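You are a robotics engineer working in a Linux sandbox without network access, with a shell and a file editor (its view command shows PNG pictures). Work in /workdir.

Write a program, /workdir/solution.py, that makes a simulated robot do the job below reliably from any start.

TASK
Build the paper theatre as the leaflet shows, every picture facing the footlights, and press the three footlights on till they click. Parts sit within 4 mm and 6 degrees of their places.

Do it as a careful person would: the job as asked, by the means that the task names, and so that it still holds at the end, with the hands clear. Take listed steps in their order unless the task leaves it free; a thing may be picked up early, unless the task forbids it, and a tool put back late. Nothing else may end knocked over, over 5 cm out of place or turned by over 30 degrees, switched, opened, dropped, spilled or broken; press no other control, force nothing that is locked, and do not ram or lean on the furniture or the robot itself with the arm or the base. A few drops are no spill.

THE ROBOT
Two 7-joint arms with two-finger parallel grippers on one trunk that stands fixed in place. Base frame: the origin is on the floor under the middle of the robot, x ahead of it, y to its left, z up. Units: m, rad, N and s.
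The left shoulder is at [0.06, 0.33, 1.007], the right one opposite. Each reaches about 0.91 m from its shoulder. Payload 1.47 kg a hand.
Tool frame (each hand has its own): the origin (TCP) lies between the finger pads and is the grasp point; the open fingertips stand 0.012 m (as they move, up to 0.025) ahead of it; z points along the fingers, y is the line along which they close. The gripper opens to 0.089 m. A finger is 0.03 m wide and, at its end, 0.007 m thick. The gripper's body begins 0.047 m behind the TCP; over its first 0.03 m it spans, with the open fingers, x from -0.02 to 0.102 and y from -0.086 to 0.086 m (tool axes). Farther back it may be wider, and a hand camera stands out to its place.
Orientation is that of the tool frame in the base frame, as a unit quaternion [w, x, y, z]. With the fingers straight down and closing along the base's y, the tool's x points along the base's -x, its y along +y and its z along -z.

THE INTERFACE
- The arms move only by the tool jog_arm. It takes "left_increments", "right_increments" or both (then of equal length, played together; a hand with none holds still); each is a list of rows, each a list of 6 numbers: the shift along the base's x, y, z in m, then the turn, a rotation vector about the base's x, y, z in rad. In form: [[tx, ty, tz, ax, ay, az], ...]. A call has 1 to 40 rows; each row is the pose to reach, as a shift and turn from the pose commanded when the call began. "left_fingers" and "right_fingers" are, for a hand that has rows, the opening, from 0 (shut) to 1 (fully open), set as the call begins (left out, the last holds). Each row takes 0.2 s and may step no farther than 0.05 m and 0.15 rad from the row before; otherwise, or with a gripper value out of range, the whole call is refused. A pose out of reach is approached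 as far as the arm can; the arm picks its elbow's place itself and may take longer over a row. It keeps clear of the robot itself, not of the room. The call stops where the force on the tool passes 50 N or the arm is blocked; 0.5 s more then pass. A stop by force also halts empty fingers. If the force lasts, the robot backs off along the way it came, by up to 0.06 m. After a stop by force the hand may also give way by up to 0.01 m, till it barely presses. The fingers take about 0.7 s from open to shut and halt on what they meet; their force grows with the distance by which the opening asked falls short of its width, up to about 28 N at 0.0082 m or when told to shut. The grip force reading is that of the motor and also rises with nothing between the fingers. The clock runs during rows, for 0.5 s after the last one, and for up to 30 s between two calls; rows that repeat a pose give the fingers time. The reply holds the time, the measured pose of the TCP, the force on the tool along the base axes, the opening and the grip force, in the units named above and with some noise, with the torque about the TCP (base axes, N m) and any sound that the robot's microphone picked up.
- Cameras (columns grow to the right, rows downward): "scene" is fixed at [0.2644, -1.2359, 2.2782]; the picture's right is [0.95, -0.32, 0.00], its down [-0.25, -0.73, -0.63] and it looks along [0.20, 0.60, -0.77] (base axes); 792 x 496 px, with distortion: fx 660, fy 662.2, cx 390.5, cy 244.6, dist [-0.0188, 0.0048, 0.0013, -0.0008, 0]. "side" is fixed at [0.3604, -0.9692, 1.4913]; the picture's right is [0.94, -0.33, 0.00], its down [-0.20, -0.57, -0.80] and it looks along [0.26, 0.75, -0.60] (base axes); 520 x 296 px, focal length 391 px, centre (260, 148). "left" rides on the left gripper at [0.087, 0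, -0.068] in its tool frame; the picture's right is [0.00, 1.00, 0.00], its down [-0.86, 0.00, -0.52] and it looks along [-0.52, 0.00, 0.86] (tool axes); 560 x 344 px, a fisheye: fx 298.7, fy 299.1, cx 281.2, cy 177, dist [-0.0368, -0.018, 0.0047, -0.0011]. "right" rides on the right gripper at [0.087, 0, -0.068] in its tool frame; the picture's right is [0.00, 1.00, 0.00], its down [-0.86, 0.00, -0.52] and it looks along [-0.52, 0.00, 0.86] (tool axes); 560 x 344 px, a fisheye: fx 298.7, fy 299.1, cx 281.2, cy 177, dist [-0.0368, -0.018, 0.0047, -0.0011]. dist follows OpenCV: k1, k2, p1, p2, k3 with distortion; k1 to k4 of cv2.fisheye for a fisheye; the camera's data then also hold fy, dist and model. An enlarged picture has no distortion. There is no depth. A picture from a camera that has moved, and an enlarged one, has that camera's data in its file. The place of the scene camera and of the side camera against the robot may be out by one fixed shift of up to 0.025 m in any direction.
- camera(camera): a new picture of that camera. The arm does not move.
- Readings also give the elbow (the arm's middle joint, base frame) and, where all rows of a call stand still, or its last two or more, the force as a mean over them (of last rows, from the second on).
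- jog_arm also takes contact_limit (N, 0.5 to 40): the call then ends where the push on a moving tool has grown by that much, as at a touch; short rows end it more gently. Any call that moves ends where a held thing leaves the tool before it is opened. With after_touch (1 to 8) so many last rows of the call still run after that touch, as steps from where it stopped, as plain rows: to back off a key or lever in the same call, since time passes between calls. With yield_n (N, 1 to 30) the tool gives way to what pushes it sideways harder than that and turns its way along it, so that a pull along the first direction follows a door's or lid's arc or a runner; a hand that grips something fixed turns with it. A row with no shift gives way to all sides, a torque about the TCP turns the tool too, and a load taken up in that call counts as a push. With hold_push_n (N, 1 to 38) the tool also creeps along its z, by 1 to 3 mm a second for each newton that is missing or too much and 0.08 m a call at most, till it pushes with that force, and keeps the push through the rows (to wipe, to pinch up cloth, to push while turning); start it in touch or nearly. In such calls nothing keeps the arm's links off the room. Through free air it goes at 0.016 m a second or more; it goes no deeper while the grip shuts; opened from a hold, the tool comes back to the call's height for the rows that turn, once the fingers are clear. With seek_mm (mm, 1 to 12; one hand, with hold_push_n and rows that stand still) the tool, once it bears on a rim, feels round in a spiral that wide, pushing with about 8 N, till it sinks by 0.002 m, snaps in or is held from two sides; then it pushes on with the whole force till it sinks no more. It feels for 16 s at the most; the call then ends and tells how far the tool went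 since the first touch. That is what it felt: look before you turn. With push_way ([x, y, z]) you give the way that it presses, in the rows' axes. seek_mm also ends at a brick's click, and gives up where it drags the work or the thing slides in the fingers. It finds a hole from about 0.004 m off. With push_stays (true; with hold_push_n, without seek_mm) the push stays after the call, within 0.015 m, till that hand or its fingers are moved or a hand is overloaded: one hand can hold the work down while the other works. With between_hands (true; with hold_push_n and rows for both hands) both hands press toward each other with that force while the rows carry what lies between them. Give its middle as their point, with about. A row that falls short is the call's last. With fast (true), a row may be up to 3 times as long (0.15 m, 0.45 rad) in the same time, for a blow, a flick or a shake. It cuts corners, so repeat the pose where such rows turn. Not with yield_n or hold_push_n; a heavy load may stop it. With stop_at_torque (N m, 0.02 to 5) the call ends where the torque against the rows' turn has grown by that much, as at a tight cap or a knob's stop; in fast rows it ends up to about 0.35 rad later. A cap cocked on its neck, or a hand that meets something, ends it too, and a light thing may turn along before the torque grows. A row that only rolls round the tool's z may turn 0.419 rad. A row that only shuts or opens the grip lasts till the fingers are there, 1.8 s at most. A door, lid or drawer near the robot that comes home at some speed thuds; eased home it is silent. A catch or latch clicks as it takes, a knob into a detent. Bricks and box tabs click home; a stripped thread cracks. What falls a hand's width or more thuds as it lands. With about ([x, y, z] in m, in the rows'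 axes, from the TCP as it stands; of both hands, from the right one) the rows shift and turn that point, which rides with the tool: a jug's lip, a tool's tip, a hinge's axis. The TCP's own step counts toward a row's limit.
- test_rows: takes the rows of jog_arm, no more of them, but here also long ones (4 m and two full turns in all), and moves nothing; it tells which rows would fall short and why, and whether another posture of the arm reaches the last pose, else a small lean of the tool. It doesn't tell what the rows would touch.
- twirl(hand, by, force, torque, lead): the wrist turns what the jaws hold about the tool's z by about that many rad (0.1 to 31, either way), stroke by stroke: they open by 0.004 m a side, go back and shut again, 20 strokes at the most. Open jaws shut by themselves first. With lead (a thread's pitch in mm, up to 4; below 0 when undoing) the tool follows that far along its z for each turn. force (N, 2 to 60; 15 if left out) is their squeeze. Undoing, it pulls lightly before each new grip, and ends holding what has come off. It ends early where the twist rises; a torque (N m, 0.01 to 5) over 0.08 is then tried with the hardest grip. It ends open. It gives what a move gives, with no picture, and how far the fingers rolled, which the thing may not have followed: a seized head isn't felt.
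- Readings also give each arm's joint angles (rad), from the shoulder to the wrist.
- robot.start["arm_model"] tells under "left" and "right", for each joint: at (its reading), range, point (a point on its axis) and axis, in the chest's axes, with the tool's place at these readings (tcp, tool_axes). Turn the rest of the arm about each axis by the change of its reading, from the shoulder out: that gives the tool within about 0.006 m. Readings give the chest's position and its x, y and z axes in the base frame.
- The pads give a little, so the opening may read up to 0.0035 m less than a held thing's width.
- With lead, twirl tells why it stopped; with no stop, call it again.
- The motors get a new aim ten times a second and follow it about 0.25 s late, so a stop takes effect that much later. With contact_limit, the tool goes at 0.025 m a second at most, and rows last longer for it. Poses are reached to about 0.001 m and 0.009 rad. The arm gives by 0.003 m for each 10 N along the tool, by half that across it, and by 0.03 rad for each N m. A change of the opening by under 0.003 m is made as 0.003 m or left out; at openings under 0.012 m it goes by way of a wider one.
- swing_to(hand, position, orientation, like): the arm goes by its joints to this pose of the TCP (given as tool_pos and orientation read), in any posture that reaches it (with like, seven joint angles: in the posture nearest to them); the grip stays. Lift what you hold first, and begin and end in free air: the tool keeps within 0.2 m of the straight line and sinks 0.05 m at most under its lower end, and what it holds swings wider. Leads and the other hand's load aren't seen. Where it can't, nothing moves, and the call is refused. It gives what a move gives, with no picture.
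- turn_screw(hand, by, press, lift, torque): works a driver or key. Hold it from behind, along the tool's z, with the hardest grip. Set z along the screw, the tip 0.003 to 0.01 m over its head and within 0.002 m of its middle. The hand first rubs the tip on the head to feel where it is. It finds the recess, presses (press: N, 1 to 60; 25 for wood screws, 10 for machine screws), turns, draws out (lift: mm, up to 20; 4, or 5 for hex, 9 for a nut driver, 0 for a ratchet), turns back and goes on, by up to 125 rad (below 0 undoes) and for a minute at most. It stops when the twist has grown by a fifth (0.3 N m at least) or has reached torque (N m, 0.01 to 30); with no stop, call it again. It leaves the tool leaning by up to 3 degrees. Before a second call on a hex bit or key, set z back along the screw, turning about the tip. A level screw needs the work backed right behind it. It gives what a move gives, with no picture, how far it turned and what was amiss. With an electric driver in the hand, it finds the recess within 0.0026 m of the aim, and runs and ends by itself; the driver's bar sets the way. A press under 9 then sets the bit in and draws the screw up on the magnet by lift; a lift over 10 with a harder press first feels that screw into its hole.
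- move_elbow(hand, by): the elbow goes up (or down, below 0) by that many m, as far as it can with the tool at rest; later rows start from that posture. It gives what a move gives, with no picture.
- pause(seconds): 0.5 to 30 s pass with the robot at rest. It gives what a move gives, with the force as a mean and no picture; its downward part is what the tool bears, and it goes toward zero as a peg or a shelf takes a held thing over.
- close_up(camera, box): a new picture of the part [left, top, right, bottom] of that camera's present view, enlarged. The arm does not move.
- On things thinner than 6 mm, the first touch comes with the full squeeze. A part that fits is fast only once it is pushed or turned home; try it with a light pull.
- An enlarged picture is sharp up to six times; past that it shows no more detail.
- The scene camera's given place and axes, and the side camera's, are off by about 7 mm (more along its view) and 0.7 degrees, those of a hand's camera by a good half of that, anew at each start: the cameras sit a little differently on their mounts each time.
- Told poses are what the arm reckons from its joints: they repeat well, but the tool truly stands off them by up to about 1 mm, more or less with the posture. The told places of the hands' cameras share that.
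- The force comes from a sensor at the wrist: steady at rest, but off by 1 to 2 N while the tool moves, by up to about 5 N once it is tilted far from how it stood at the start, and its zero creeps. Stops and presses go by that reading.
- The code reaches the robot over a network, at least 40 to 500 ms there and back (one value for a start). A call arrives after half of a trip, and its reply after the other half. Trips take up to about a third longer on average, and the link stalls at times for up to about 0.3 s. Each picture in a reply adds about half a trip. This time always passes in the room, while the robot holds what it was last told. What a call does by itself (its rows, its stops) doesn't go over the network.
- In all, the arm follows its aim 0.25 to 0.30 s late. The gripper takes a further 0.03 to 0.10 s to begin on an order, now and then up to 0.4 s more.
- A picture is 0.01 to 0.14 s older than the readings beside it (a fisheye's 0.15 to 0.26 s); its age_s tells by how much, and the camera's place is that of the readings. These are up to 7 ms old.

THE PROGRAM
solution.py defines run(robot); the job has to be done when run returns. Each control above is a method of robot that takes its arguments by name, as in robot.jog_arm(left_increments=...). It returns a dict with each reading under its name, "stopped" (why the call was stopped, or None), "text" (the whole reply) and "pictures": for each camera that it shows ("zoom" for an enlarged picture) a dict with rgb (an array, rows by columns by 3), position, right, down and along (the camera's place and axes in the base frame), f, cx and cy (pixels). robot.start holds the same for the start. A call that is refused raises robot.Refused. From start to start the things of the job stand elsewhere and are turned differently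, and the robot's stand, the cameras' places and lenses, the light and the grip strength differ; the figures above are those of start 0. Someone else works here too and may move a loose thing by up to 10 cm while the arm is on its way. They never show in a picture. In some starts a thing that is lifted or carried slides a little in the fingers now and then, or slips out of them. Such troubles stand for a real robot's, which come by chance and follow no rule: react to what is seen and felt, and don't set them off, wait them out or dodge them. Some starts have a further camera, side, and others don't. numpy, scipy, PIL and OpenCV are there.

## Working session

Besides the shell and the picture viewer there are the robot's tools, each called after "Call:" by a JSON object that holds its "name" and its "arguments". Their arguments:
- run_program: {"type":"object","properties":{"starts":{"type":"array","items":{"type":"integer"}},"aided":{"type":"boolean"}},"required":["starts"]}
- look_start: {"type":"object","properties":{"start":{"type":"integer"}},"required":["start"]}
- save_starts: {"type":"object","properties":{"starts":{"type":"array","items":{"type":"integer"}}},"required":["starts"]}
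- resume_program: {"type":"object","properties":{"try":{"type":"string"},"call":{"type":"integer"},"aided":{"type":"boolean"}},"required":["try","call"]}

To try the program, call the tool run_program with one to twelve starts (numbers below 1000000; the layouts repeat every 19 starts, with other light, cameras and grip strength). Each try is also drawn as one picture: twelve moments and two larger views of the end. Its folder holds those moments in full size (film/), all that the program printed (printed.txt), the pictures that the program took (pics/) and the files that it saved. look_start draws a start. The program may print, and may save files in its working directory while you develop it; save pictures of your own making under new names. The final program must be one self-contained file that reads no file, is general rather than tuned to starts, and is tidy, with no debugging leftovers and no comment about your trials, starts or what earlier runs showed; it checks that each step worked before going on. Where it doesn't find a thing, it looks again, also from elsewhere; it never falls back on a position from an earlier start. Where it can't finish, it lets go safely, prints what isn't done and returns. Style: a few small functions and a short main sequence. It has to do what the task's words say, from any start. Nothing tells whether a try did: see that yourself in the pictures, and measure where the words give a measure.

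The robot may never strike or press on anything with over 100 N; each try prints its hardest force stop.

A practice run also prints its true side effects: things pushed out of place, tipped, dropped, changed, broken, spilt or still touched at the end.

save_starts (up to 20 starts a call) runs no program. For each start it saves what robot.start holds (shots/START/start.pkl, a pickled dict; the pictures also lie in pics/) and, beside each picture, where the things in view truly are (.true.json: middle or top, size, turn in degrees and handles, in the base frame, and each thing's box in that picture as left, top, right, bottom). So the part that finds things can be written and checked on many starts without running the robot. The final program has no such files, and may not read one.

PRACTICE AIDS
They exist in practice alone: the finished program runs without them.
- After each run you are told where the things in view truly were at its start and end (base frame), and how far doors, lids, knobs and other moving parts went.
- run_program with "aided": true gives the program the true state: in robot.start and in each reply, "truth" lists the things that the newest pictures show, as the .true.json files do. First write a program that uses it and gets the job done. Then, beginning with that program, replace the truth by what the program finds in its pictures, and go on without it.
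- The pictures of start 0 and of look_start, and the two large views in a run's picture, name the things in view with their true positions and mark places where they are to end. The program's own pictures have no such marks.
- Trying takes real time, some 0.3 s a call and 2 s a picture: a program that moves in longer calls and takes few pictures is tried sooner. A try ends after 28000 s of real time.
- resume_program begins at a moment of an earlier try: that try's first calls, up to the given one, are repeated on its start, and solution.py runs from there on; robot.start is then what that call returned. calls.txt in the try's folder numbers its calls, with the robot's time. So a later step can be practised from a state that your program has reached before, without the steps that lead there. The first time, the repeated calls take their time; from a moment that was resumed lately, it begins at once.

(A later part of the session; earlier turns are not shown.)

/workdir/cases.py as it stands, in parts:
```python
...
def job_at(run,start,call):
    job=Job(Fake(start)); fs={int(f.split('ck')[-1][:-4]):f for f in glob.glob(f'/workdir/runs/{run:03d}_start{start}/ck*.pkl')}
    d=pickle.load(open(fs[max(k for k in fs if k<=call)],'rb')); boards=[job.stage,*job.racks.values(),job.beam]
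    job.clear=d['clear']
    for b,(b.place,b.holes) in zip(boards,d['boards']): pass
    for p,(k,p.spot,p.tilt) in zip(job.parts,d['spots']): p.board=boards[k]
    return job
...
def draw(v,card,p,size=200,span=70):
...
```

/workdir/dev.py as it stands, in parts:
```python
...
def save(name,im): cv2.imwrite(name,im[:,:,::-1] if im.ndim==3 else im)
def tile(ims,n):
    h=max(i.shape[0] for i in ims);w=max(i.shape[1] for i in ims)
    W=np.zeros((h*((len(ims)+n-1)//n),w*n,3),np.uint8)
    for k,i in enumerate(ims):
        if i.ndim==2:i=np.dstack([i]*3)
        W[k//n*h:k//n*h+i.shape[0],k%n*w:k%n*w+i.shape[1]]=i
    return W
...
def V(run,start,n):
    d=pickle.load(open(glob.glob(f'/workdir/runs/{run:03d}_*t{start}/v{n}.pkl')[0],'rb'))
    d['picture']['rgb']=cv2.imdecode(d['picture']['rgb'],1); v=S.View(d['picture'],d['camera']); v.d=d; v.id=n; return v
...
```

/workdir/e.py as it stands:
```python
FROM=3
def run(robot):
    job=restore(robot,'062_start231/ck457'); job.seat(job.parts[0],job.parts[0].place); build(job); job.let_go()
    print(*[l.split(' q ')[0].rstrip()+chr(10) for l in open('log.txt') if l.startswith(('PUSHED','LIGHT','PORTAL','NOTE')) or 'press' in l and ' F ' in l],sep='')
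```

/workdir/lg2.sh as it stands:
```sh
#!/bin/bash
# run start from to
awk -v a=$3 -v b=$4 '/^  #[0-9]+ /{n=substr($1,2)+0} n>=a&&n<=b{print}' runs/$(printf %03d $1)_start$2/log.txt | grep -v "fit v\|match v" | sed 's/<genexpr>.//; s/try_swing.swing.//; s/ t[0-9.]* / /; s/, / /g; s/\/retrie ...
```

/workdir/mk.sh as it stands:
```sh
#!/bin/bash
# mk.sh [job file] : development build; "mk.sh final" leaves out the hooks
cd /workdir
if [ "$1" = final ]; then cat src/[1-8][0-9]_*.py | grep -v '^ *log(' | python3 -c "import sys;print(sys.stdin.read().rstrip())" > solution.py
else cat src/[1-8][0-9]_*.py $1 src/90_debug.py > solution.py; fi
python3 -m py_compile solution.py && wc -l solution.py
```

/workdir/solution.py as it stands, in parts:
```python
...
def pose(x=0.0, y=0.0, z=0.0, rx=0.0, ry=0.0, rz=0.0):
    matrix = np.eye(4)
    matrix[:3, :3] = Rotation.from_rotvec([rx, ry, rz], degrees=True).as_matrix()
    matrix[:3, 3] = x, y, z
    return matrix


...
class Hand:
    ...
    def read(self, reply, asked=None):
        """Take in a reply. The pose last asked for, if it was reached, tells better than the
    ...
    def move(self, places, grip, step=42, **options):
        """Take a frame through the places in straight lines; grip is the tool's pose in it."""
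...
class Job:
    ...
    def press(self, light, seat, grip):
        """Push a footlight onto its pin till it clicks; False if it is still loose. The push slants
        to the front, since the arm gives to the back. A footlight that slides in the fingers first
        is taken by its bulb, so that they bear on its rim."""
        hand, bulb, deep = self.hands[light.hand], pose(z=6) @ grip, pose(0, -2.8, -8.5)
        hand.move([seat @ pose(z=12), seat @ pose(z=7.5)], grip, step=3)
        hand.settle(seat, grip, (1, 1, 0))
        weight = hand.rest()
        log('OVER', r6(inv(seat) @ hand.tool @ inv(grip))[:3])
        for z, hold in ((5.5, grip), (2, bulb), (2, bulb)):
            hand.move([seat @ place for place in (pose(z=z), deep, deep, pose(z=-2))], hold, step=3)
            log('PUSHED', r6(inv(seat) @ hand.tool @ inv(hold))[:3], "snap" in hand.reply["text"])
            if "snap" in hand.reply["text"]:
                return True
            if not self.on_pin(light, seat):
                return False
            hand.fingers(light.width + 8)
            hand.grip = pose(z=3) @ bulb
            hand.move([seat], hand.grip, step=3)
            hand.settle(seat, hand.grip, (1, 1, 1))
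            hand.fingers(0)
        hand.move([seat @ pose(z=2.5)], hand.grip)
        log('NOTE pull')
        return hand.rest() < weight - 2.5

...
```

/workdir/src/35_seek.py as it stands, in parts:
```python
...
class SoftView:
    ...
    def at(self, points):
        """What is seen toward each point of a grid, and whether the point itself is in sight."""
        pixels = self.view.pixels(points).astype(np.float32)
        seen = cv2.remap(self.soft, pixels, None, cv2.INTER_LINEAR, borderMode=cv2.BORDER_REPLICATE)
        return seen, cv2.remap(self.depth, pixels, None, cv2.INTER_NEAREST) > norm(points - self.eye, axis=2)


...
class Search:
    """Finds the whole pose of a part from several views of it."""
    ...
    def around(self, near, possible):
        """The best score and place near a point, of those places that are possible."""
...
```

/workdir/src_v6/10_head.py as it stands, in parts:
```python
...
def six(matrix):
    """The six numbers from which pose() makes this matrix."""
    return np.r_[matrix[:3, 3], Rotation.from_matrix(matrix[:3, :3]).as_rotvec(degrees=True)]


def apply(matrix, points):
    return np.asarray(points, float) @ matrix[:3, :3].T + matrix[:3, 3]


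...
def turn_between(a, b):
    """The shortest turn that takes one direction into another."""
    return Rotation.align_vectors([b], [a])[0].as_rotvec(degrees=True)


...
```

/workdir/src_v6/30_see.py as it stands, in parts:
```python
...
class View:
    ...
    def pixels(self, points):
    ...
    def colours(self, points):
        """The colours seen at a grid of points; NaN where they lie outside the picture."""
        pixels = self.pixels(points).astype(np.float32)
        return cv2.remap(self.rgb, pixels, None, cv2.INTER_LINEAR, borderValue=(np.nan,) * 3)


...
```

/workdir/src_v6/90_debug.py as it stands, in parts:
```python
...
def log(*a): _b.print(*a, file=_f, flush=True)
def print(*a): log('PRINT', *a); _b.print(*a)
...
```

```bash
cd /workdir && ./lg2.sh 68 231 464 535 | grep -v "File\|^  *[~a-z]\|view\|pick_light\|park\|hands_up\|take_stock"
```

```text
  #464 r put_light n28 at [497.9 -150.4 814.0] e [-0.2 -0.5 -0.2 -0.1 -0.2 0.0] F [-0.8 2.0 1.1] gap 14.7 22.0 
LIGHT 0.77 [-1.0 -0.4 0.0]
LIGHT 0.84 [-0.45 0.45 0.0]
  #468 r press/put_light n12 at [510.9 -148.5 808.5] e [0.2 0.7 -0.2 -0.1 -0.2 0.0] F [-1.1 2.1 1.4] gap 14.7 22.0 
  #469 r settle/press/put_light n2 at [510.2 -149.2 808.5] e [-0.5 -0.0 -0.0 -0.1 -0.2 0.0] F [-0.9 2.2 1.3] gap 14.7 21.6 
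OVER [-0.04 -0.42 7.33]
  #471 r press/put_light n18 at [510.9 -149.0 798.5] e [0.2 0.2 -0.7 -0.1 0.2 0.0] F [-0.7 1.9 -1.2] gap 14.7 22.1 
     TEXT heard: snap
PUSHED [-0.13 0.1 -2.73] True
  #472 r fingers/leave_light/put_light n2 at [510.7 -149.0 799.5] e [-0.1 0.1 0.5 -0.1 0.1 0.0] F [-0.8 2.2 1.3] gap 23.1 0.0 
  #473 r leave_light/put_light n5 at [509.7 -148.8 827.3] e [0.5 -0.1 0.1 -0.1 0.3 0.0] F [-0.8 2.1 1.1] gap 23.1 0.1 
LIGHT 0.95 [0.0 0.45 0.0]
  #475 r put_light n9 at [512.3 -330.2 831.4] e [-0.3 -0.5 0.2 0.2 -0.0 -0.1] F [-0.9 2.0 1.2] gap 23.1 0.0 
===== right footlight 475
LIGHT 0.94 [-1.65 0.6 0.0]
GRIP right footlight [0.35 0.29 -0.43 0.0 0.04 -0.11]
  #482 r put_light n28 at [564.1 -391.2 814.1] e [65.0 -185.8 0.6 -0.0 -0.1 -0.1] F [-0.9 1.9 1.3] gap 0.0 17.0 stopped in row 9 (
     TEXT stopped in row 9 (right hand): the held thing left the tool; the commanded pose is now the measured one
PRINT Trouble with the right footlight: stopped in row 9 (right hand): the held thing left the tool; the commanded pose is now the measured one
  #493 r aim/yellow_spots/seek_light_light n9 at [567.0 -386.0 1027.9] e [1.2 0.9 -0.3 -0.3 -0.2 0.1] F [-0.5 -0.8 -0.8] gap 88.9 0.1 
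  #495 r aim/seek_light_light n3 at [580.0 -436.6 1028.4] e [-0.2 0.6 0.9 0.0 -0.2 0.2] F [-0.5 -1.3 -1.4] gap 88.9 0.1 
LIGHT 0.94 [4.05 0.9 0.0]
  #498 swing r take_light 
NOTE take right [  0. -10.  30. -96. -96. -47.] 15 down -0.62
  #500 r take_light n3 at [534.4 -431.7 987.1] e [-0.4 0.1 -0.2 -0.3 0.0 -0.0] F [-1.1 2.1 1.6] gap 26.8 0.0 
  #501 r take_light n9 at [535.4 -432.2 802.8] e [0.6 -0.4 0.9 -0.3 0.0 -0.0] F [-1.3 2.3 1.3] gap 26.8 0.1 
  #502 r take_light n17 at [552.9 -431.9 788.0] e [-0.0 -0.3 0.3 -0.3 0.0 0.1] F [-1.0 2.3 1.3] gap 26.8 0.0 
  #503 r fingers/shut/take_light n2 at [552.8 -431.9 788.0] e [-0.1 -0.2 0.2 -0.2 0.0 0.1] F [-1.0 2.2 1.5] gap 14.3 21.4 
  #504 r take_light n9 at [552.4 -432.3 809.9] e [-0.4 -0.4 -0.1 -0.0 0.0 -0.0] F [-1.0 2.2 1.2] gap 14.3 21.7 
  #505 r take_light n17 at [551.8 -432.4 1022.9] e [-0.6 -0.1 -0.4 0.1 0.0 -0.1] F [-1.1 2.1 1.3] gap 14.3 22.3 
  #506 r take_back_light n24 at [565.5 -494.0 795.4] e [-0.0 -0.2 -0.6 0.1 -0.0 0.2] F [-1.1 1.9 1.5] gap 14.3 21.7 
  #507 r take_back_light n5 at [565.5 -493.7 788.4] e [-0.0 0.1 0.4 0.2 -0.0 0.3] F [-1.3 1.8 1.2] gap 14.3 22.2 
  #508 r fingers/leave_light/take_back_light n2 at [565.5 -493.7 788.4] e [-0.0 0.1 0.3 0.1 -0.0 0.2] F [-1.2 2.0 1.4] gap 22.9 0.1 
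  #509 r leave_light/take_back_light n5 at [564.3 -493.6 813.8] e [0.8 0.3 -0.2 0.2 -0.0 0.3] F [-1.2 2.2 1.3] gap 22.9 0.1 
LIGHT 0.95 [0.0 1.95 0.0]
GRIP right footlight [-0.01 0.73 -0.33 -0.0 -0.16 -0.25]
  #516 r put_light n28 at [496.7 -203.3 813.6] e [-0.4 -0.7 -0.0 0.1 0.0 0.3] F [-1.2 2.0 1.4] gap 14.3 22.0 
LIGHT 0.87 [1.3 1.4 0.0]
LIGHT 0.89 [-0.45 -0.3 0.0]
  #520 r press/put_light n12 at [512.5 -204.1 807.6] e [0.2 0.2 -0.5 0.1 0.2 -0.1] F [-1.4 2.1 1.3] gap 14.3 21.9 
OVER [-0.29 0.13 7.07]
  #522 r press/put_light n18 at [511.7 -204.0 797.9] e [-0.6 0.3 -0.7 0.1 0.2 -0.2] F [-0.8 2.0 -1.3] gap 14.3 22.3 
     TEXT heard: snap
PUSHED [-0.29 -0.67 -2.73] True
  #523 r fingers/leave_light/put_light n2 at [511.7 -204.0 798.8] e [-0.4 0.2 0.4 -0.2 -0.3 -0.0] F [-1.3 1.9 1.4] gap 22.9 0.0 
  #524 r leave_light/put_light n5 at [509.8 -204.2 826.8] e [-0.2 -0.4 0.2 -0.1 -0.2 -0.2] F [-1.2 2.0 1.0] gap 22.9 0.0 
LIGHT 0.95 [0.15 -0.15 0.0]
  #526 r put_light n5 at [509.1 -327.5 831.0] e [-0.6 0.0 0.4 -0.2 -0.1 -0.2] F [-1.3 2.2 1.3] gap 22.9 0.1 
  #530 l aim/see_portal/straighten n17 at [551.2 -107.9 1060.8] e [0.0 0.2 -0.3 0.4 -0.1 -0.1] F [0.2 -0.8 0.0] gap 88.9 0.0 
PORTAL [-0.24 -0.44 0.0 0.0 0.0 0.14]
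Traceback (most recent call last):
TypeError: print() got an unexpected keyword argument 'sep'

PRINT TypeError: print() got an unexpected keyword argument 'sep'
real 161 cpu 3
```

```bash
cd /workdir && sed -i "s/,sep='')/)/" e.py; ./mk.sh e.py; python3 - <<'E'
s=open('solution.py').read()
s=s.replace("            hand.move([seat @ place for place in (pose(z=z), deep","            deep=pose(0,-1.5,-4) if hold is grip else pose(0,-2.8,-8.5)\n            hand.move([seat @ place for place in (pose(z=z), deep")
open('solution.py','w').write(s)
E
```

```text
1794 solution.py
```

Call:
{"name": "resume_program", "arguments": {"try": "062_start231", "call": 457}}

```text
start 231: the program ran to its end; ended at 895 s after 64 calls; force stops 0; side effects: none; picture: runs/069_start231/film.png
truly, at the start (base frame, m): theatre stage middle [0.662, -0.15, 0.758], turned -85.0 degrees; night sky backdrop middle [0.768, 0.135, 0.814], turned -90.0 degrees; pine cut-out middle [0.71, 0.21, 0.81], turned -90.0 degrees; pine cut-out middle [0.781, -0.502, 0.81], turned -85.0 degrees; cottage cut-out middle [0.644, -0.363, 0.782], turned -85.0 degrees; left oak cut-out middle [0.777, -0.434, 0.809], turned -85.0 degrees; right oak cut-out middle [0.708, 0.063, 0.809], turned -90.0 degrees; deer cut-out middle [0.645, 0.136, 0.785], turned -90.0 degrees; fern cut-out middle [0.645, 0.21, 0.77], turned -90.0 degrees; fern cut-out middle [0.655, -0.502, 0.77], turned -85.0 degrees; fox cut-out middle [0.645, 0.06, 0.774], turned -90.0 degrees; toadstool cut-out middle [0.65, -0.433, 0.769], turned -85.0 degrees; hare cut-out middle [0.59, 0.21, 0.773], turned -90.0 degrees; left curtain pillar middle [0.708, 0.133, 0.819], turned -90.0 degrees; right curtain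 pillar middle [0.77, -0.35, 0.819], turned -85.0 degrees; star crest middle [0.59, 0.105, 0.768], turned -90.0 degrees
truly, at the end (base frame, m): theatre stage middle [0.588, -0.149, 0.758], turned -90.0 degrees; night sky backdrop middle [0.657, -0.148, 0.825], turned -90.0 degrees; pine cut-out middle [0.63, -0.088, 0.821], turned -90.0 degrees; pine cut-out middle [0.631, -0.209, 0.821], turned -90.0 degrees; cottage cut-out middle [0.63, -0.144, 0.793], turned -90.0 degrees; left oak cut-out middle [0.604, -0.08, 0.82], turned -90.0 degrees; right oak cut-out middle [0.605, -0.218, 0.82], turned -90.0 degrees; deer cut-out middle [0.605, -0.174, 0.796], turned -90.0 degrees; fern cut-out middle [0.578, -0.089, 0.781], turned -90.0 degrees; fern cut-out middle [0.579, -0.209, 0.781], turned -90.0 degrees; fox cut-out middle [0.579, -0.135, 0.785], turned -90.0 degrees; toadstool cut-out middle [0.552, -0.111, 0.78], turned -90.0 degrees; hare cut-out middle [0.553, -0.18, 0.784], turned -89.0 degrees; left curtain pillar middle [0.552, -0.063, 0.83], turned -89.0 degrees; right curtain pillar middle [0.553, -0.236, 0.83], turned -90.0 degrees; star crest middle [0.553, -0.149, 0.923], turned -90.0 degrees
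 23.1 0.1
   #477 t821.3 r settle/press/put_light n2 at [510.8, -148.7, 809.8] e [-0.1, 0.5, -0.4, -0.1, 0.2, -0.2] F [-0.9, 2.0, 1.2] gap 23.1 0.0
   #478 t822.3 r settle/press/put_light n2 at [510.8, -148.7, 810.7] e [-0.1, 0.5, 0.5, -0.1, 0.2, -0.2] F [-0.9, 1.9, 1.1] gap 23.1 0.0
   #479 t823.3 r settle/press/put_light n2 at [510.4, -149.1, 810.7] e [-0.5, 0.1, 0.5, 0.2, 0.1, 0.2] F [-0.9, 2.0, 1.4] gap 23.1 0.1
   #480 t824.5 r fingers/press/put_light n2 at [510.4, -149.1, 810.7] e [-0.4, 0.0, 0.3, 0.2, 0.0, 0.0] F [-0.9, 2.1, 1.4] gap 11.2 21.4
   #481 t827.9 r press/put_light n14 at [510.9, -149.3, 806.5] e [-0.0, -0.1, 1.3, -0.0, -0.1, -0.1] F [-1.3, 1.9, 4.1] gap 11.2 22.5
 PUSHED [0.16, 0.04, -0.68] True
 LIGHT 0.96 [0.15, -0.3, 0.0]
 LIGHT 0.95 [-1.05, 0.45, 0.0]
 LIGHT 0.76 [-1.0, -0.7, 0.0]
 LIGHT 0.83 [-0.75, 0.3, 0.0]
   #496 t852.1 r press/put_light n12 at [512.0, -204.0, 808.6] e [0.4, 0.0, -0.0, 0.1, -0.2, 0.1] F [-0.9, 2.3, 1.3] gap 14.7 21.8
   #497 t853.1 r settle/press/put_light n2 at [512.0, -204.0, 808.7] e [0.4, 0.0, 0.1, -0.3, 0.1, 0.2] F [-1.0, 2.2, 1.3] gap 14.7 21.9
   #499 t857.1 r press/put_light n11 at [511.6, -203.9, 802.6] e [0.0, 0.1, 3.5, 0.3, -0.1, 0.1] F [-2.6, 3.1, 8.7] gap 14.7 22.0
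 PUSHED [-0.27, 0.05, 1.51] False
 LIGHT 0.9 [-0.3, 0.15, 0.0]
   #501 t859.4 r fingers/press/put_light n2 at [511.6, -203.9, 802.8] e [0.0, 0.0, 0.2, 0.0, -0.0, 0.0] F [-0.9, 2.3, 1.7] gap 23.1 0.0
   #502 t861.0 r press/put_light n5 at [511.5, -204.3, 806.2] e [-0.1, -0.3, -3.9, 0.0, 0.3, 0.1] F [-1.1, 2.1, 1.2] gap 23.1 0.1
   #503 t862.1 r settle/press/put_light n2 at [511.2, -204.3, 810.8] e [-0.4, -0.3, 0.7, -0.4, -0.1, 0.1] F [-1.1, 2.1, 1.4] gap 23.1 0.1
   #504 t863.1 r settle/press/put_light n2 at [511.3, -204.3, 810.8] e [-0.3, -0.3, 0.7, -0.4, -0.1, 0.1] F [-1.3, 2.1, 1.2] gap 23.1 0.0
   #505 t864.1 r settle/press/put_light n2 at [511.7, -204.1, 809.6] e [0.1, -0.1, -0.5, -0.1, -0.1, -0.2] F [-0.7, 2.1, 1.4] gap 23.1 0.1
   #506 t865.1 r settle/press/put_light n2 at [511.6, -204.1, 809.7] e [0.0, -0.1, -0.4, 0.0, -0.1, -0.2] F [-1.1, 2.2, 1.4] gap 23.1 0.1
   #507 t866.3 r fingers/press/put_light n2 at [511.8, -203.6, 811.1] e [0.2, 0.4, 1.1, -0.1, -0.0, -0.2] F [-1.2, 2.3, 3.9] gap 11.2 21.6
   #508 t869.8 r press/put_light n14 at [511.7, -204.0, 806.5] e [0.1, 0.0, 1.4, 0.1, -0.3, -0.3] F [-1.7, 2.2, 6.2] gap 11.2 22.1
 PUSHED [0.0, 0.31, -0.55] True
 LIGHT 0.95 [0.15, 0.15, 0.0]
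 PORTAL [0.03, -0.34, 0.0, 0.0, 0.0, 0.18]
```

```bash
cd /workdir && cat q1.py | head -50; cat edrop.py; grep -l "beam" runs/*/printed.txt | tr '\n' ' '
```

```text
from cases import *
import sys
cv2.setNumThreads(1)
def seeks(run):
    out=[]
    for f in sorted(glob.glob(f'/workdir/runs/{run:03d}_*/log.txt')):
        start=int(f.split('start')[1].split('/')[0]); fresh=False
        for l in open(f):
            m=re.match(r'  #(\d+)',l)
            if m: call=int(m[1])
            if l.startswith('====='): name=' '.join(l.split()[1:-1]); ck=int(l.split()[-1]); n=0
            if l.startswith('PRINT Trouble'): fresh=True
            if l.startswith('NOTE seek') and fresh:
                a=re.findall(r'\[.*?\]',l)
                out.append(dict(run=run,start=start,name=name,views=eval(a[0]),call=call,ck=ck,n=n,score=float(l.split()[2]),found=[float(x) for x in a[1][1:-1].split()],at=[0,0,0])); fresh=False; n+=1
    return out
if __name__=='__main__':
  for i,c in enumerate(seeks(52)):
    if c['n']>0 or c['name']=='beam': continue
    job,part,views,near,t=case(dict(c,call=c['ck']))
    home=part.place; s=Search(part,views,job.others(part))
    sc,p=s.refine(home,10,spread=(1,1,1,2,2,2))
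    l=[locate(v,part.sprite,home,12,8,part.sprite.grid()[...,2]>4) for v in views[:2]]
    print(i,c['start'],c['name'],'seek %.2f'%c['score'],'true off',None if t is None else np.round(apply(inv(home),t)-part.mid,1),'home %.2f ref %.2f'%(s.scores(home[None])[0],sc),np.round(six(inv(home)@p)).astype(int),'loc',[('%.2f'%a,np.round(six(inv(home)@b)[[0,2,4]]).astype(int).tolist()) for a,b in l],flush=True)
import random
TRIES=4
_put0=Job.put
def build(job):
    rng=random.Random(int(job.stage.place[0,3]*1000)); k=rng.randrange(5); todo=set()
    def put(job,card):
        if card not in todo: return _put0(job,card)
        todo.remove(card); hand=job.hands[card.hand]
        a=hand.tool@inv(card.grip); b=at_height(job.stage.place@pose(*card.slot),a[2,3])
        p=blend(a,b,rng.uniform(0.05,0.8))@pose(rx=rng.uniform(-4,4),ry=rng.uniform(-10,10))
        if rng.random()<0.6: p=pose(z=-rng.uniform(0,30))@a@pose(rng.uniform(-4,4),rng.choice([-1,1])*rng.uniform(4,8),rx=rng.uniform(-2,2),ry=rng.uniform(-6,6))
        hand.move([p],card.grip); hand.fingers(card.width+12)
        log('NOTE drop',_calls[0],np.round(apply(inv(job.stage.place),p[:3,3]))); checkpoint(job)
        raise Trouble('dropped')
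    Job.put=put
    for i,card in enumerate(job.parts[:16]):
        if card.board is job.stage: continue
        if i%5==k: todo.add(card)
        elif card.name!='beam' and rng.random()<0.12:
            s=min(18,0.7*(card.height-card.tip)); card.spot=card.spot@pose(z=s); log('NOTE slide next',s)
        try: job.install(card)
        except Trouble as t:
            log('NOTE GAVE UP',t); job.hands_up()
            for h in job.hands.values():
                if h.holds(): h.park(); h.fingers(80); card.spot=pose(z=-700)
            if 'pillar' in card.name or card.name=='beam': break
    job.hands_up()
    raise Trouble('end of the drop experiment')
runs/034_start15/printed.txt runs/046_start40/printed.txt runs/048_start40/printed.txt runs/049_start44/printed.txt runs/052_start10/printed.txt runs/052_start13/printed.txt runs/052_start3/printed.txt runs/052_start5/printed.txt runs/052_start9/printed.txt runs/053_start11/printed.txt runs/053_start12/printed.txt runs/053_start8/printed.txt runs/054_start11/printed.txt runs/054_start13/printed.txt runs/054_start3/printed.txt runs/054_start7/printed.txt runs/057_start101/printed.txt runs/057_start103/printed.txt runs/062_start229/printed.txt runs/062_start258/printed.txt 
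```

```bash
cd /workdir && cat cases.py; python3 - <<'E'
import glob,re
for f in sorted(glob.glob('/workdir/runs/*/log.txt')):
    part=None
    for l in open(f):
        if l.startswith('====='): part=l[6:-1]
        if l.startswith('NOTE seek') and part and 'beam' in part: print(f[14:-8],part,l.strip())
E
```

```text
from dev import *
from sol import *
import re,os
NM={'backdrop':'night sky','left pillar':'left curtain','right pillar':'right curtain','crest':'star','left oak':'left oak','right oak':'right oak'}
class Fake:
    Refused=KeyError
    def __init__(s,n): s.start=pickle.load(open(f'/workdir/shots/{n%19}/start.pkl','rb'))
def job_at(run,start,call):
    job=Job(Fake(start)); fs={int(f.split('ck')[-1][:-4]):f for f in glob.glob(f'/workdir/runs/{run:03d}_start{start}/ck*.pkl')}
    d=pickle.load(open(fs[max(k for k in fs if k<=call)],'rb')); boards=[job.stage,*job.racks.values(),job.beam]
    job.clear=d['clear']
    for b,(b.place,b.holes) in zip(boards,d['boards']): pass
    for p,(k,p.spot,p.tilt) in zip(job.parts,d['spots']): p.board=boards[k]
    return job
def listing(runs):
    out=[]
    for d in drops(32): out.append(dict(run=32,start=d['start'],name=d['name'],views=d['views'],near=d['c'],d=d))
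    for run in runs:
        for f in sorted(glob.glob(f'/workdir/runs/{run:03d}_*/log.txt')):
            start=int(f.split('start')[1].split('/')[0]); drop=None
            for l in open(f):
                if l.startswith('====='): name=' '.join(l.split()[1:-1])
                if l.startswith('NOTE drop'): drop=int(l.split()[2]),[float(x) for x in l.split('[')[1].strip(']\n').split()]
                if l.startswith('NOTE seek') and drop:
                    out.append(dict(run=run,start=start,name=name,views=eval(re.search(r'\[.*?\]',l)[0]),call=drop[0],at=drop[1])); drop=None
    return out
def case(c):
    if 'd' in c:
        d=c['d']; job=Job(Fake(c['start'])); job.stage.place=d['stage']
        for k in job.racks: job.racks[k].place=d['racks'][k]
        for p in job.parts:
            if p.name in d['lost']: p.spot=pose(z=-700)
            elif p.name not in d['todo']: p.board,p.spot=job.stage,pose(*p.slot)
            elif type(p) in (Card,S.Backdrop): p.spot=pose(*d['todo'][p.name])
        near=c['near'].copy()
    else:
        job=job_at(c['run'],c['start'],c['call']); near=apply(job.stage.place,c['at'])
    near[2]=job.stage.place[2,3]
    part=[p for p in job.parts if p.name==c['name']][0]; views=[V(c['run'],c['start'],n) for n in c['views']]
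    m=(part.sprite.low+part.sprite.high)/2; part.mid=np.array([m[0],0,m[1]])
    n=NM.get(c['name'],c['name'].split()[-1]); T=[np.array(x['centre'])*1000 for v in views for x in v.d['truth'] or [] if x['name'].startswith(n)]
    twins=[apply(p.place,part.mid) for p in job.parts if p is not part and p.name.split()[-1]==n]
    T=[t for t in T if all(norm(t-w)>12 for w in twins)]
    return job,part,views,near,(min(T,key=lambda t:norm(t-near)) if T else None)
def draw(v,card,p,size=200,span=70):
    im=v.picture['rgb'].copy()
    y=card.width/2*np.sign(apply(inv(p),v.camera[:3,3])[1])
    c=v.pixels(apply(p,card.middle)); k=size/(2*span*1.6)
    im=cv2.warpAffine(im,np.array([[k,0,size/2-k*c[0]],[0,k,size/2-k*c[1]]]),(size,size))
    for _,q in card.shapes()[:2]:
        px=(v.pixels(apply(p,np.c_[q[:,0],0*q[:,0]+y,q[:,1]]))-c)*k+size/2
        cv2.polylines(im,[(px*16).astype(np.int32)],True,(0,255,255),1,cv2.LINE_AA,4)
    return im
034_start15 beam 723 NOTE seek 0.31 [162, 163, 164, 165, 166, 167] [ 606. -168.  768.    4.   -3.  -92.]
034_start15 beam 723 NOTE seek 0.13 [168, 169, 170, 171, 172, 173] [ 566. -338.  771. -111. -111.   30.]
034_start15 beam 723 NOTE seek 0.24 [174, 175, 176, 177, 178, 179] [ 592. -152.  810.  107.   89.   66.]
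034_start15 beam 723 NOTE seek 0.12 [180, 181, 182, 183, 184, 185] [618. -96. 783.  84. -87. -55.]
034_start15 beam 723 NOTE seek 0.15 [190, 191, 192, 193, 194, 195] [ 480. -452.  782.  103.  103.   37.]
034_start15 beam 723 NOTE seek 0.19 [196, 197, 198, 199, 200, 201] [ 748. -390.  824.   93.   39.  118.]
034_start15 beam 723 NOTE seek 0.19 [202, 203, 204, 205, 206, 207] [ 534.  -94.  783. -119. -118.   17.]
034_start15 beam 723 NOTE seek 0.1 [208, 209, 210, 211, 212, 213] [659. -77. 819. -77. 105. -19.]
046_start40 beam 384 NOTE seek 0.1 [86, 87, 88, 89, 90, 91] [ 825. -450.  783.  -32.   14. -172.]
046_start40 beam 384 NOTE seek 0.01 [92, 93, 94, 95, 96, 97] [ 633. -563.  785.   -1.  -79.  110.]
046_start40 beam 384 NOTE seek 0.06 [98, 99, 100, 101, 102, 103] [ 738. -451.  793.   19.  -41.  140.]
046_start40 beam 384 NOTE seek 0.01 [104, 105, 106, 107, 108, 109] [ 632. -217.  819.  -40.  -64.   68.]
046_start40 beam 384 NOTE seek 0.01 [113, 114, 115, 116, 117, 118] [ 479. -238.  804.  -32.  -90.  140.]
046_start40 beam 384 NOTE seek -0.0 [119, 120, 121, 122, 123, 124] [ 613. -552.  794.    1.  -78.  108.]
046_start40 beam 384 NOTE seek 0.05 [125, 126, 127, 128, 129, 130] [ 936. -214.  782.  -34. -151.   31.]
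046_start40 beam 384 NOTE seek 0.01 [131, 132, 133, 134, 135, 136] [ 632. -224.  821.  -48.  -63.   72.]
046_start40 beam 384 NOTE seek 0.11 [140, 141, 142, 143, 144, 145] [ 833. -460.  781.  -30.   22. -171.]
046_start40 beam 384 NOTE seek -0.03 [146, 147, 148, 149, 150, 151] [ 644. -383.  804.   10. -116.  104.]
046_start40 beam 384 NOTE seek 0.04 [152, 153, 154, 155, 156, 157] [ 931. -211.  781.  -32. -148.   35.]
046_start40 beam 384 NOTE seek 0.01 [158, 159, 160, 161, 162, 163] [ 632. -216.  824.  -38.  -65.   67.]
046_start40 beam 384 NOTE seek 0.1 [167, 168, 169, 170, 171, 172] [ 841. -467.  777.  -31.   23. -171.]
046_start40 beam 384 NOTE seek 0.01 [173, 174, 175, 176, 177, 178] [ 593. -556.  768.  -15.  -82.  125.]
046_start40 beam 384 NOTE seek 0.05 [179, 180, 181, 182, 183, 184] [ 942. -220.  780.  -38. -149.   31.]
046_start40 beam 384 NOTE seek -0.0 [185, 186, 187, 188, 189, 190] [ 637. -217.  818.  -22.  -69.   68.]
046_start40 beam 384 NOTE seek 0.1 [194, 195, 196, 197, 198, 199] [ 828. -460.  781.  -31.   10. -174.]
046_start40 beam 384 NOTE seek 0.01 [200, 201, 202, 203, 204, 205] [ 636. -564.  785.    0.  -79.  106.]
046_start40 beam 384 NOTE seek 0.07 [206, 207, 208, 209, 210, 211] [ 761. -471.  784.   28.  -10.  151.]
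046_start40 beam 384 NOTE seek 0.01 [212, 213, 214, 215, 216, 217] [ 632. -215.  822.  -38.  -64.   68.]
052_start10 beam 816 NOTE seek 0.01 [194, 195, 196, 197, 198, 199] [ 639. -521.  777. -107.   30.  -13.]
052_start10 beam 816 NOTE seek 0.35 [200, 201, 202, 203, 204, 205] [ 735. -498.  768.  -79.  -54.   54.]
052_start10 beam 816 NOTE seek 0.01 [206, 207, 208, 209, 210, 211] [ 628. -212.  818.  -69.  -75.   68.]
052_start10 beam 816 NOTE seek 0.01 [212, 213, 214, 215, 216, 217] [ 613. -209.  821.  -65.   91.  -16.]
052_start10 beam 816 NOTE seek 0.0 [221, 222, 223, 224, 225, 226] [ 636. -536.  792. -106.   41.   -5.]
052_start10 beam 816 NOTE seek 0.35 [227, 228, 229, 230, 231, 232] [ 735. -499.  768.  -79.  -55.   54.]
052_start10 beam 816 NOTE seek 0.01 [233, 234, 235, 236, 237, 238] [ 628. -213.  819.  -68.  -75.   68.]
052_start10 beam 816 NOTE seek 0.02 [239, 240, 241, 242, 243, 244] [ 952. -281.  763.  -89. -113.   45.]
052_start5 beam 858 NOTE seek 0.49 [203, 204, 205, 206, 207, 208] [ 566. -100.  770.   -2.    2.  -83.]
052_start5 beam 858 NOTE seek -0.01 [209, 210, 211, 212, 213, 214] [ 619. -405.  783.  -11.  -83.  122.]
052_start5 beam 858 NOTE seek 0.48 [215, 216, 217, 218, 219, 220] [ 568. -100.  770.    4.   -4.  -83.]
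052_start5 beam 858 NOTE seek -0.02 [221, 222, 223, 224, 225, 226] [682. -71. 811.  -8. -72.  64.]
052_start9 beam 617 NOTE seek 0.53 [138, 139, 140, 141, 142, 143] [ 727. -311.  758.   -1.    1.  -92.]
052_start9 beam 617 NOTE seek 0.52 [144, 145, 146, 147, 148, 149] [ 727. -311.  758.   -1.    1.  -92.]
052_start9 beam 617 NOTE seek 0.01 [150, 151, 152, 153, 154, 155] [666. -85. 832. -63.  70. -69.]
052_start9 beam 617 NOTE seek 0.01 [156, 157, 158, 159, 160, 161] [ 941. -244.  779.  -59. -108.   63.]
053_start11 beam 501 NOTE seek 0.53 [116, 117, 118, 119, 120, 121] [ 636. -257.  759.   -4.    4.  -92.]
053_start12 beam 537 NOTE seek 0.37 [130, 131, 132, 133, 134, 135] [ 702. -354.  758.  -13.   14.  -89.]
053_start8 beam 480 NOTE seek 0.52 [108, 109, 110, 111, 112, 113] [ 675. -373.  759.    2.   -1.  -88.]
054_start13 beam 612 NOTE seek 0.51 [134, 135, 136, 137, 138, 139] [ 589. -494.  758.   -8.    9.  -90.]
054_start7 beam 1017 NOTE seek 0.46 [269, 270, 271, 272, 273, 274] [ 654. -228.  784. -116. -126.    7.]
062_start229 beam 602 NOTE seek 0.12 [125, 126, 127, 128, 129, 130] [ 673. -367.  768.  -75.   65.  -61.]
062_start229 beam 602 NOTE seek 0.26 [131, 132, 133, 134, 135, 136] [ 677. -389.  767.  -73.   62.  -63.]
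062_start229 beam 602 NOTE seek 0.03 [137, 138, 139, 140, 141, 142] [ 667. -169.  834.  -60.   68.  -65.]
062_start229 beam 602 NOTE seek 0.02 [143, 144, 145, 146, 147, 148] [ 682. -199.  837.  -74.   75.  -48.]
062_start258 beam 355 NOTE seek 0.56 [83, 84, 85, 86, 87, 88] [ 722. -341.  758.    0.   -0.  -93.]
```

```bash
cd /workdir && cat > q8.py <<'E'
from cases import *
import sys,time
from multiprocessing import Pool
cv2.setNumThreads(1)
C=[(62,229,602,125),(62,229,602,131),(52,10,816,194),(52,10,816,200),(34,15,723,162),(46,40,384,86),(53,12,537,130),(54,7,1017,269),(52,5,858,203),(62,258,355,83)]
def one(c):
    run,start,ck,n=c
    try: job=job_at(run,start,ck); views=[V(run,start,k) for k in range(n,n+6)]
    except Exception as e: print(c,'none'); return []
    part=job.parts[14]; cam=views[4].camera; near=cam[:3,3]+cam[:3,2]*370; near[2]=770
    others=job.others(part); t=time.time()
    s,p=Search(part,views,others).around(near,partial(job.possible,part,KDTree(others)))
    print(c,round(s,2),np.round(six(p)),round(time.time()-t),flush=True)
    return [draw(views[k],part,p,310,150) for k in (0,)]
save('v/a.png',tile(sum(Pool(2).map(one,C,1),[]),5))
E
OMP_NUM_THREADS=1 OPENBLAS_NUM_THREADS=1 python3 q8.py
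```

```text
(62, 229, 602, 131) 0.45 [ 697. -397.  767.  -63.  -74.   77.] 148
(62, 229, 602, 125) 0.45 [ 697. -397.  767.  -64.  -74.   77.] 159
(52, 10, 816, 194) 0.01 [ 657. -519.  786.   -3.  -83.  112.] 162
(52, 10, 816, 200) 0.06 [ 495. -266.  850.   37.   78. -127.] 166
(34, 15, 723, 162) 0.44 [ 602. -168.  769.   -7.    8.  -92.] 175
(46, 40, 384, 86) 0.1 [ 852. -473.  798. -161.  -12.   28.] 180
Still running in the background as job /tmp/bash_jobs.1000/fc50f93ea4c3 (pid 15010).
```

View /workdir/v/a.png

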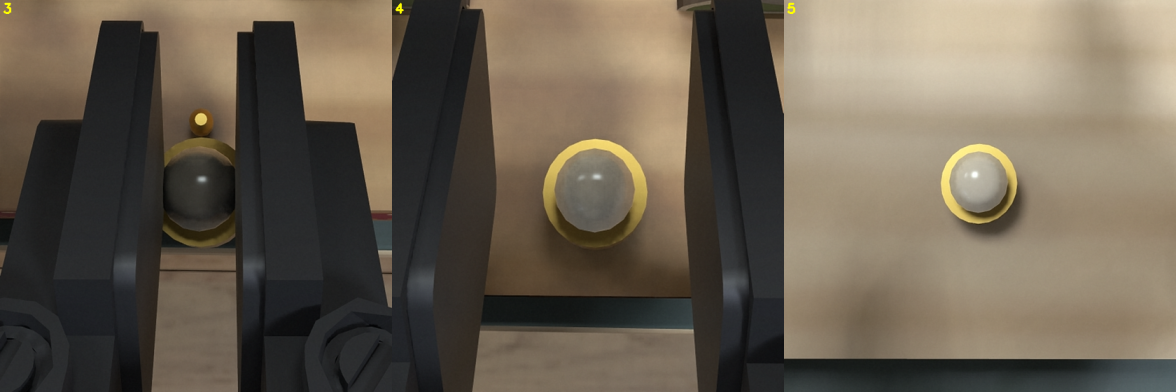

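```bash
cd /workdir && sleep 200; cat /tmp/bash_jobs.1000/fc50f93ea4c3/stdout | tail -4; cat /tmp/bash_jobs.1000/fc50f93ea4c3/rc; python3 -c "
from dev import *
save('v/b.png',cv2.resize(tile([V(52,10,n).picture['rgb'] for n in (194,200,202,204)]+[V(46,40,n).picture['rgb'] for n in (86,92,94,96)],4),None,fx=.68,fy=.68,interpolation=cv2.INTER_AREA))"
```

```text
(34, 15, 723, 162) 0.44 [ 602. -168.  769.   -7.    8.  -92.] 175
(46, 40, 384, 86) 0.1 [ 852. -473.  798. -161.  -12.   28.] 180
(53, 12, 537, 130) 0.45 [ 707. -356.  758.   -3.    3.  -90.] 179
(54, 7, 1017, 269) 0.45 [ 654. -229.  784. -116. -127.    6.] 177
cat: /tmp/bash_jobs.1000/fc50f93ea4c3/rc: No such file or directory
```

View /workdir/v/b.png

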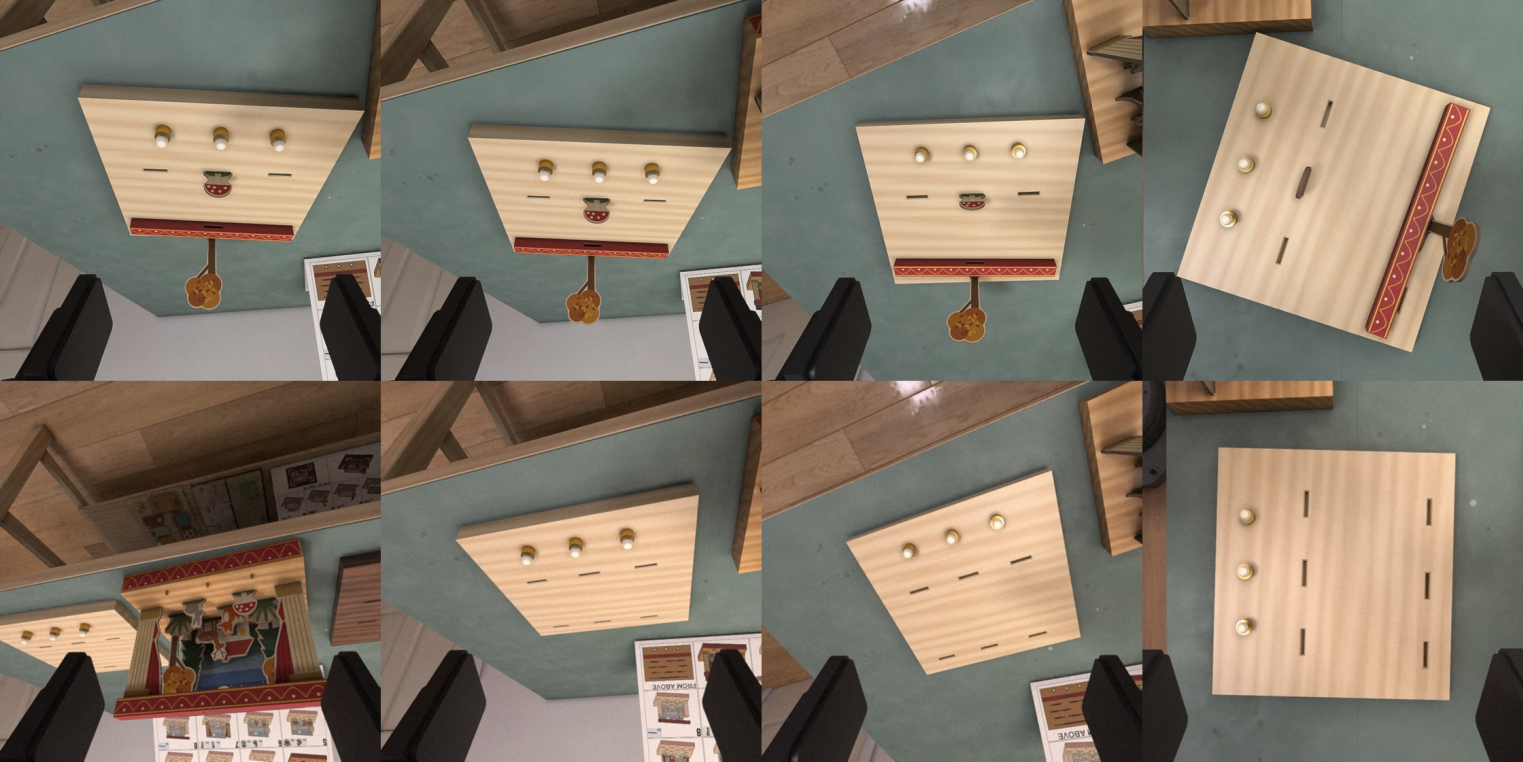

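```bash
cd /workdir && kill -- -$(cat /tmp/bash_jobs.1000/fc50f93ea4c3/pid) 2>/dev/null; cat > q9.py <<'E'
from cases import *
import sys,time
C=[(62,229,602,125),(62,229,602,137),(52,10,816,194),(52,10,816,200),(34,15,723,162),(53,12,537,130),(54,7,1017,269),(52,5,858,203),(62,258,355,83),(54,13,612,134)]
def red_line(self,near):
    grid = near + np.mgrid[-200:200:4, -200:200:4, -26:90:4].reshape(3, 100, -1).T
    redness = [np.where(view.at(grid)[1], np.log(view.view.colours(grid) + 20) @ (1, -1.3, 0.3), np.nan) for view in self.views]
    redness = np.nan_to_num(redness, nan=0.3).clip(0,0.5).mean(0)
    points = grid.reshape(-1,3)[np.argsort(-redness.ravel())[:1200]]
    along, middle = cv2.fitLine(np.float32(points), cv2.DIST_L1, 0, 0.01, 0.01).reshape(2, 3)
    place=pose(*middle,*turn_between((1,0,0),along))
    x,y,z=apply(inv(place),points).T
    ends=np.percentile(x[np.hypot(y,z)<18],(2,98))
    print('   ',np.sort(redness.ravel())[[-1200,-1]].round(2),(np.hypot(y,z)<18).mean(),np.ptp(ends).round())
    return place@pose(ends.mean(),0,-10)
ims=[]
for c in C:
    run,start,ck,n=c
    job=job_at(run,start,ck); views=[V(run,start,k) for k in range(n,n+6)]
    part=job.parts[14]; cam=views[4].camera; near=cam[:3,3]+cam[:3,2]*370; near[2]=770
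    others=job.others(part); t=time.time()
    p=red_line(Search(part,views,others),near)
    print(c,apply(p,(0,0,10)).round(),p[:3,0].round(2),round(time.time()-t),flush=True)
    for k in (0,4):
        im=views[k].picture['rgb'].copy(); a,b=views[k].pixels(apply(p,[(-114,0,10),(114,0,10)])).astype(int).tolist(); cv2.line(im,a,b,(0,255,255),2); ims.append(cv2.resize(im,(300,300),interpolation=cv2.INTER_AREA))
save('v/a.png',tile(ims,5))
E
python3 q9.py
```

```text
    [0.45 0.5 ] 0.9858333333333333 216.0
(62, 229, 602, 125) [ 688. -402.  767.] [-0.16  0.99  0.02] 0
    [0.33 0.47] 0.5408333333333334 347.0
(62, 229, 602, 137) [ 599. -187.  767.] [-0.52  0.85 -0.02] 0
    [0.44 0.5 ] 0.9791666666666666 209.0
(52, 10, 816, 194) [ 724. -502.  765.] [0.35 0.94 0.01] 0
    [0.45 0.5 ] 0.9958333333333333 206.0
(52, 10, 816, 200) [ 723. -502.  766.] [0.35 0.94 0.02] 0
    [0.4 0.5] 0.955 221.0
(34, 15, 723, 162) [ 605. -170.  782.] [0.04 1.   0.03] 0
    [0.48 0.5 ] 1.0 216.0
(53, 12, 537, 130) [ 709. -357.  772.] [0. 1. 0.] 0
    [0.45 0.5 ] 0.9958333333333333 206.0
(54, 7, 1017, 269) [ 654. -237.  776.] [-0.09  0.99  0.07] 0
    [0.43 0.5 ] 0.9725 213.0
(52, 5, 858, 203) [ 567. -105.  784.] [-0.11  0.99 -0.  ] 0
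    [0.47 0.5 ] 1.0 217.0
(62, 258, 355, 83) [ 722. -341.  770.] [0.06 1.   0.01] 0
    [0.49 0.5 ] 0.9983333333333333 220.0
(54, 13, 612, 134) [ 593. -496.  772.] [0.02 1.   0.  ] 0
```

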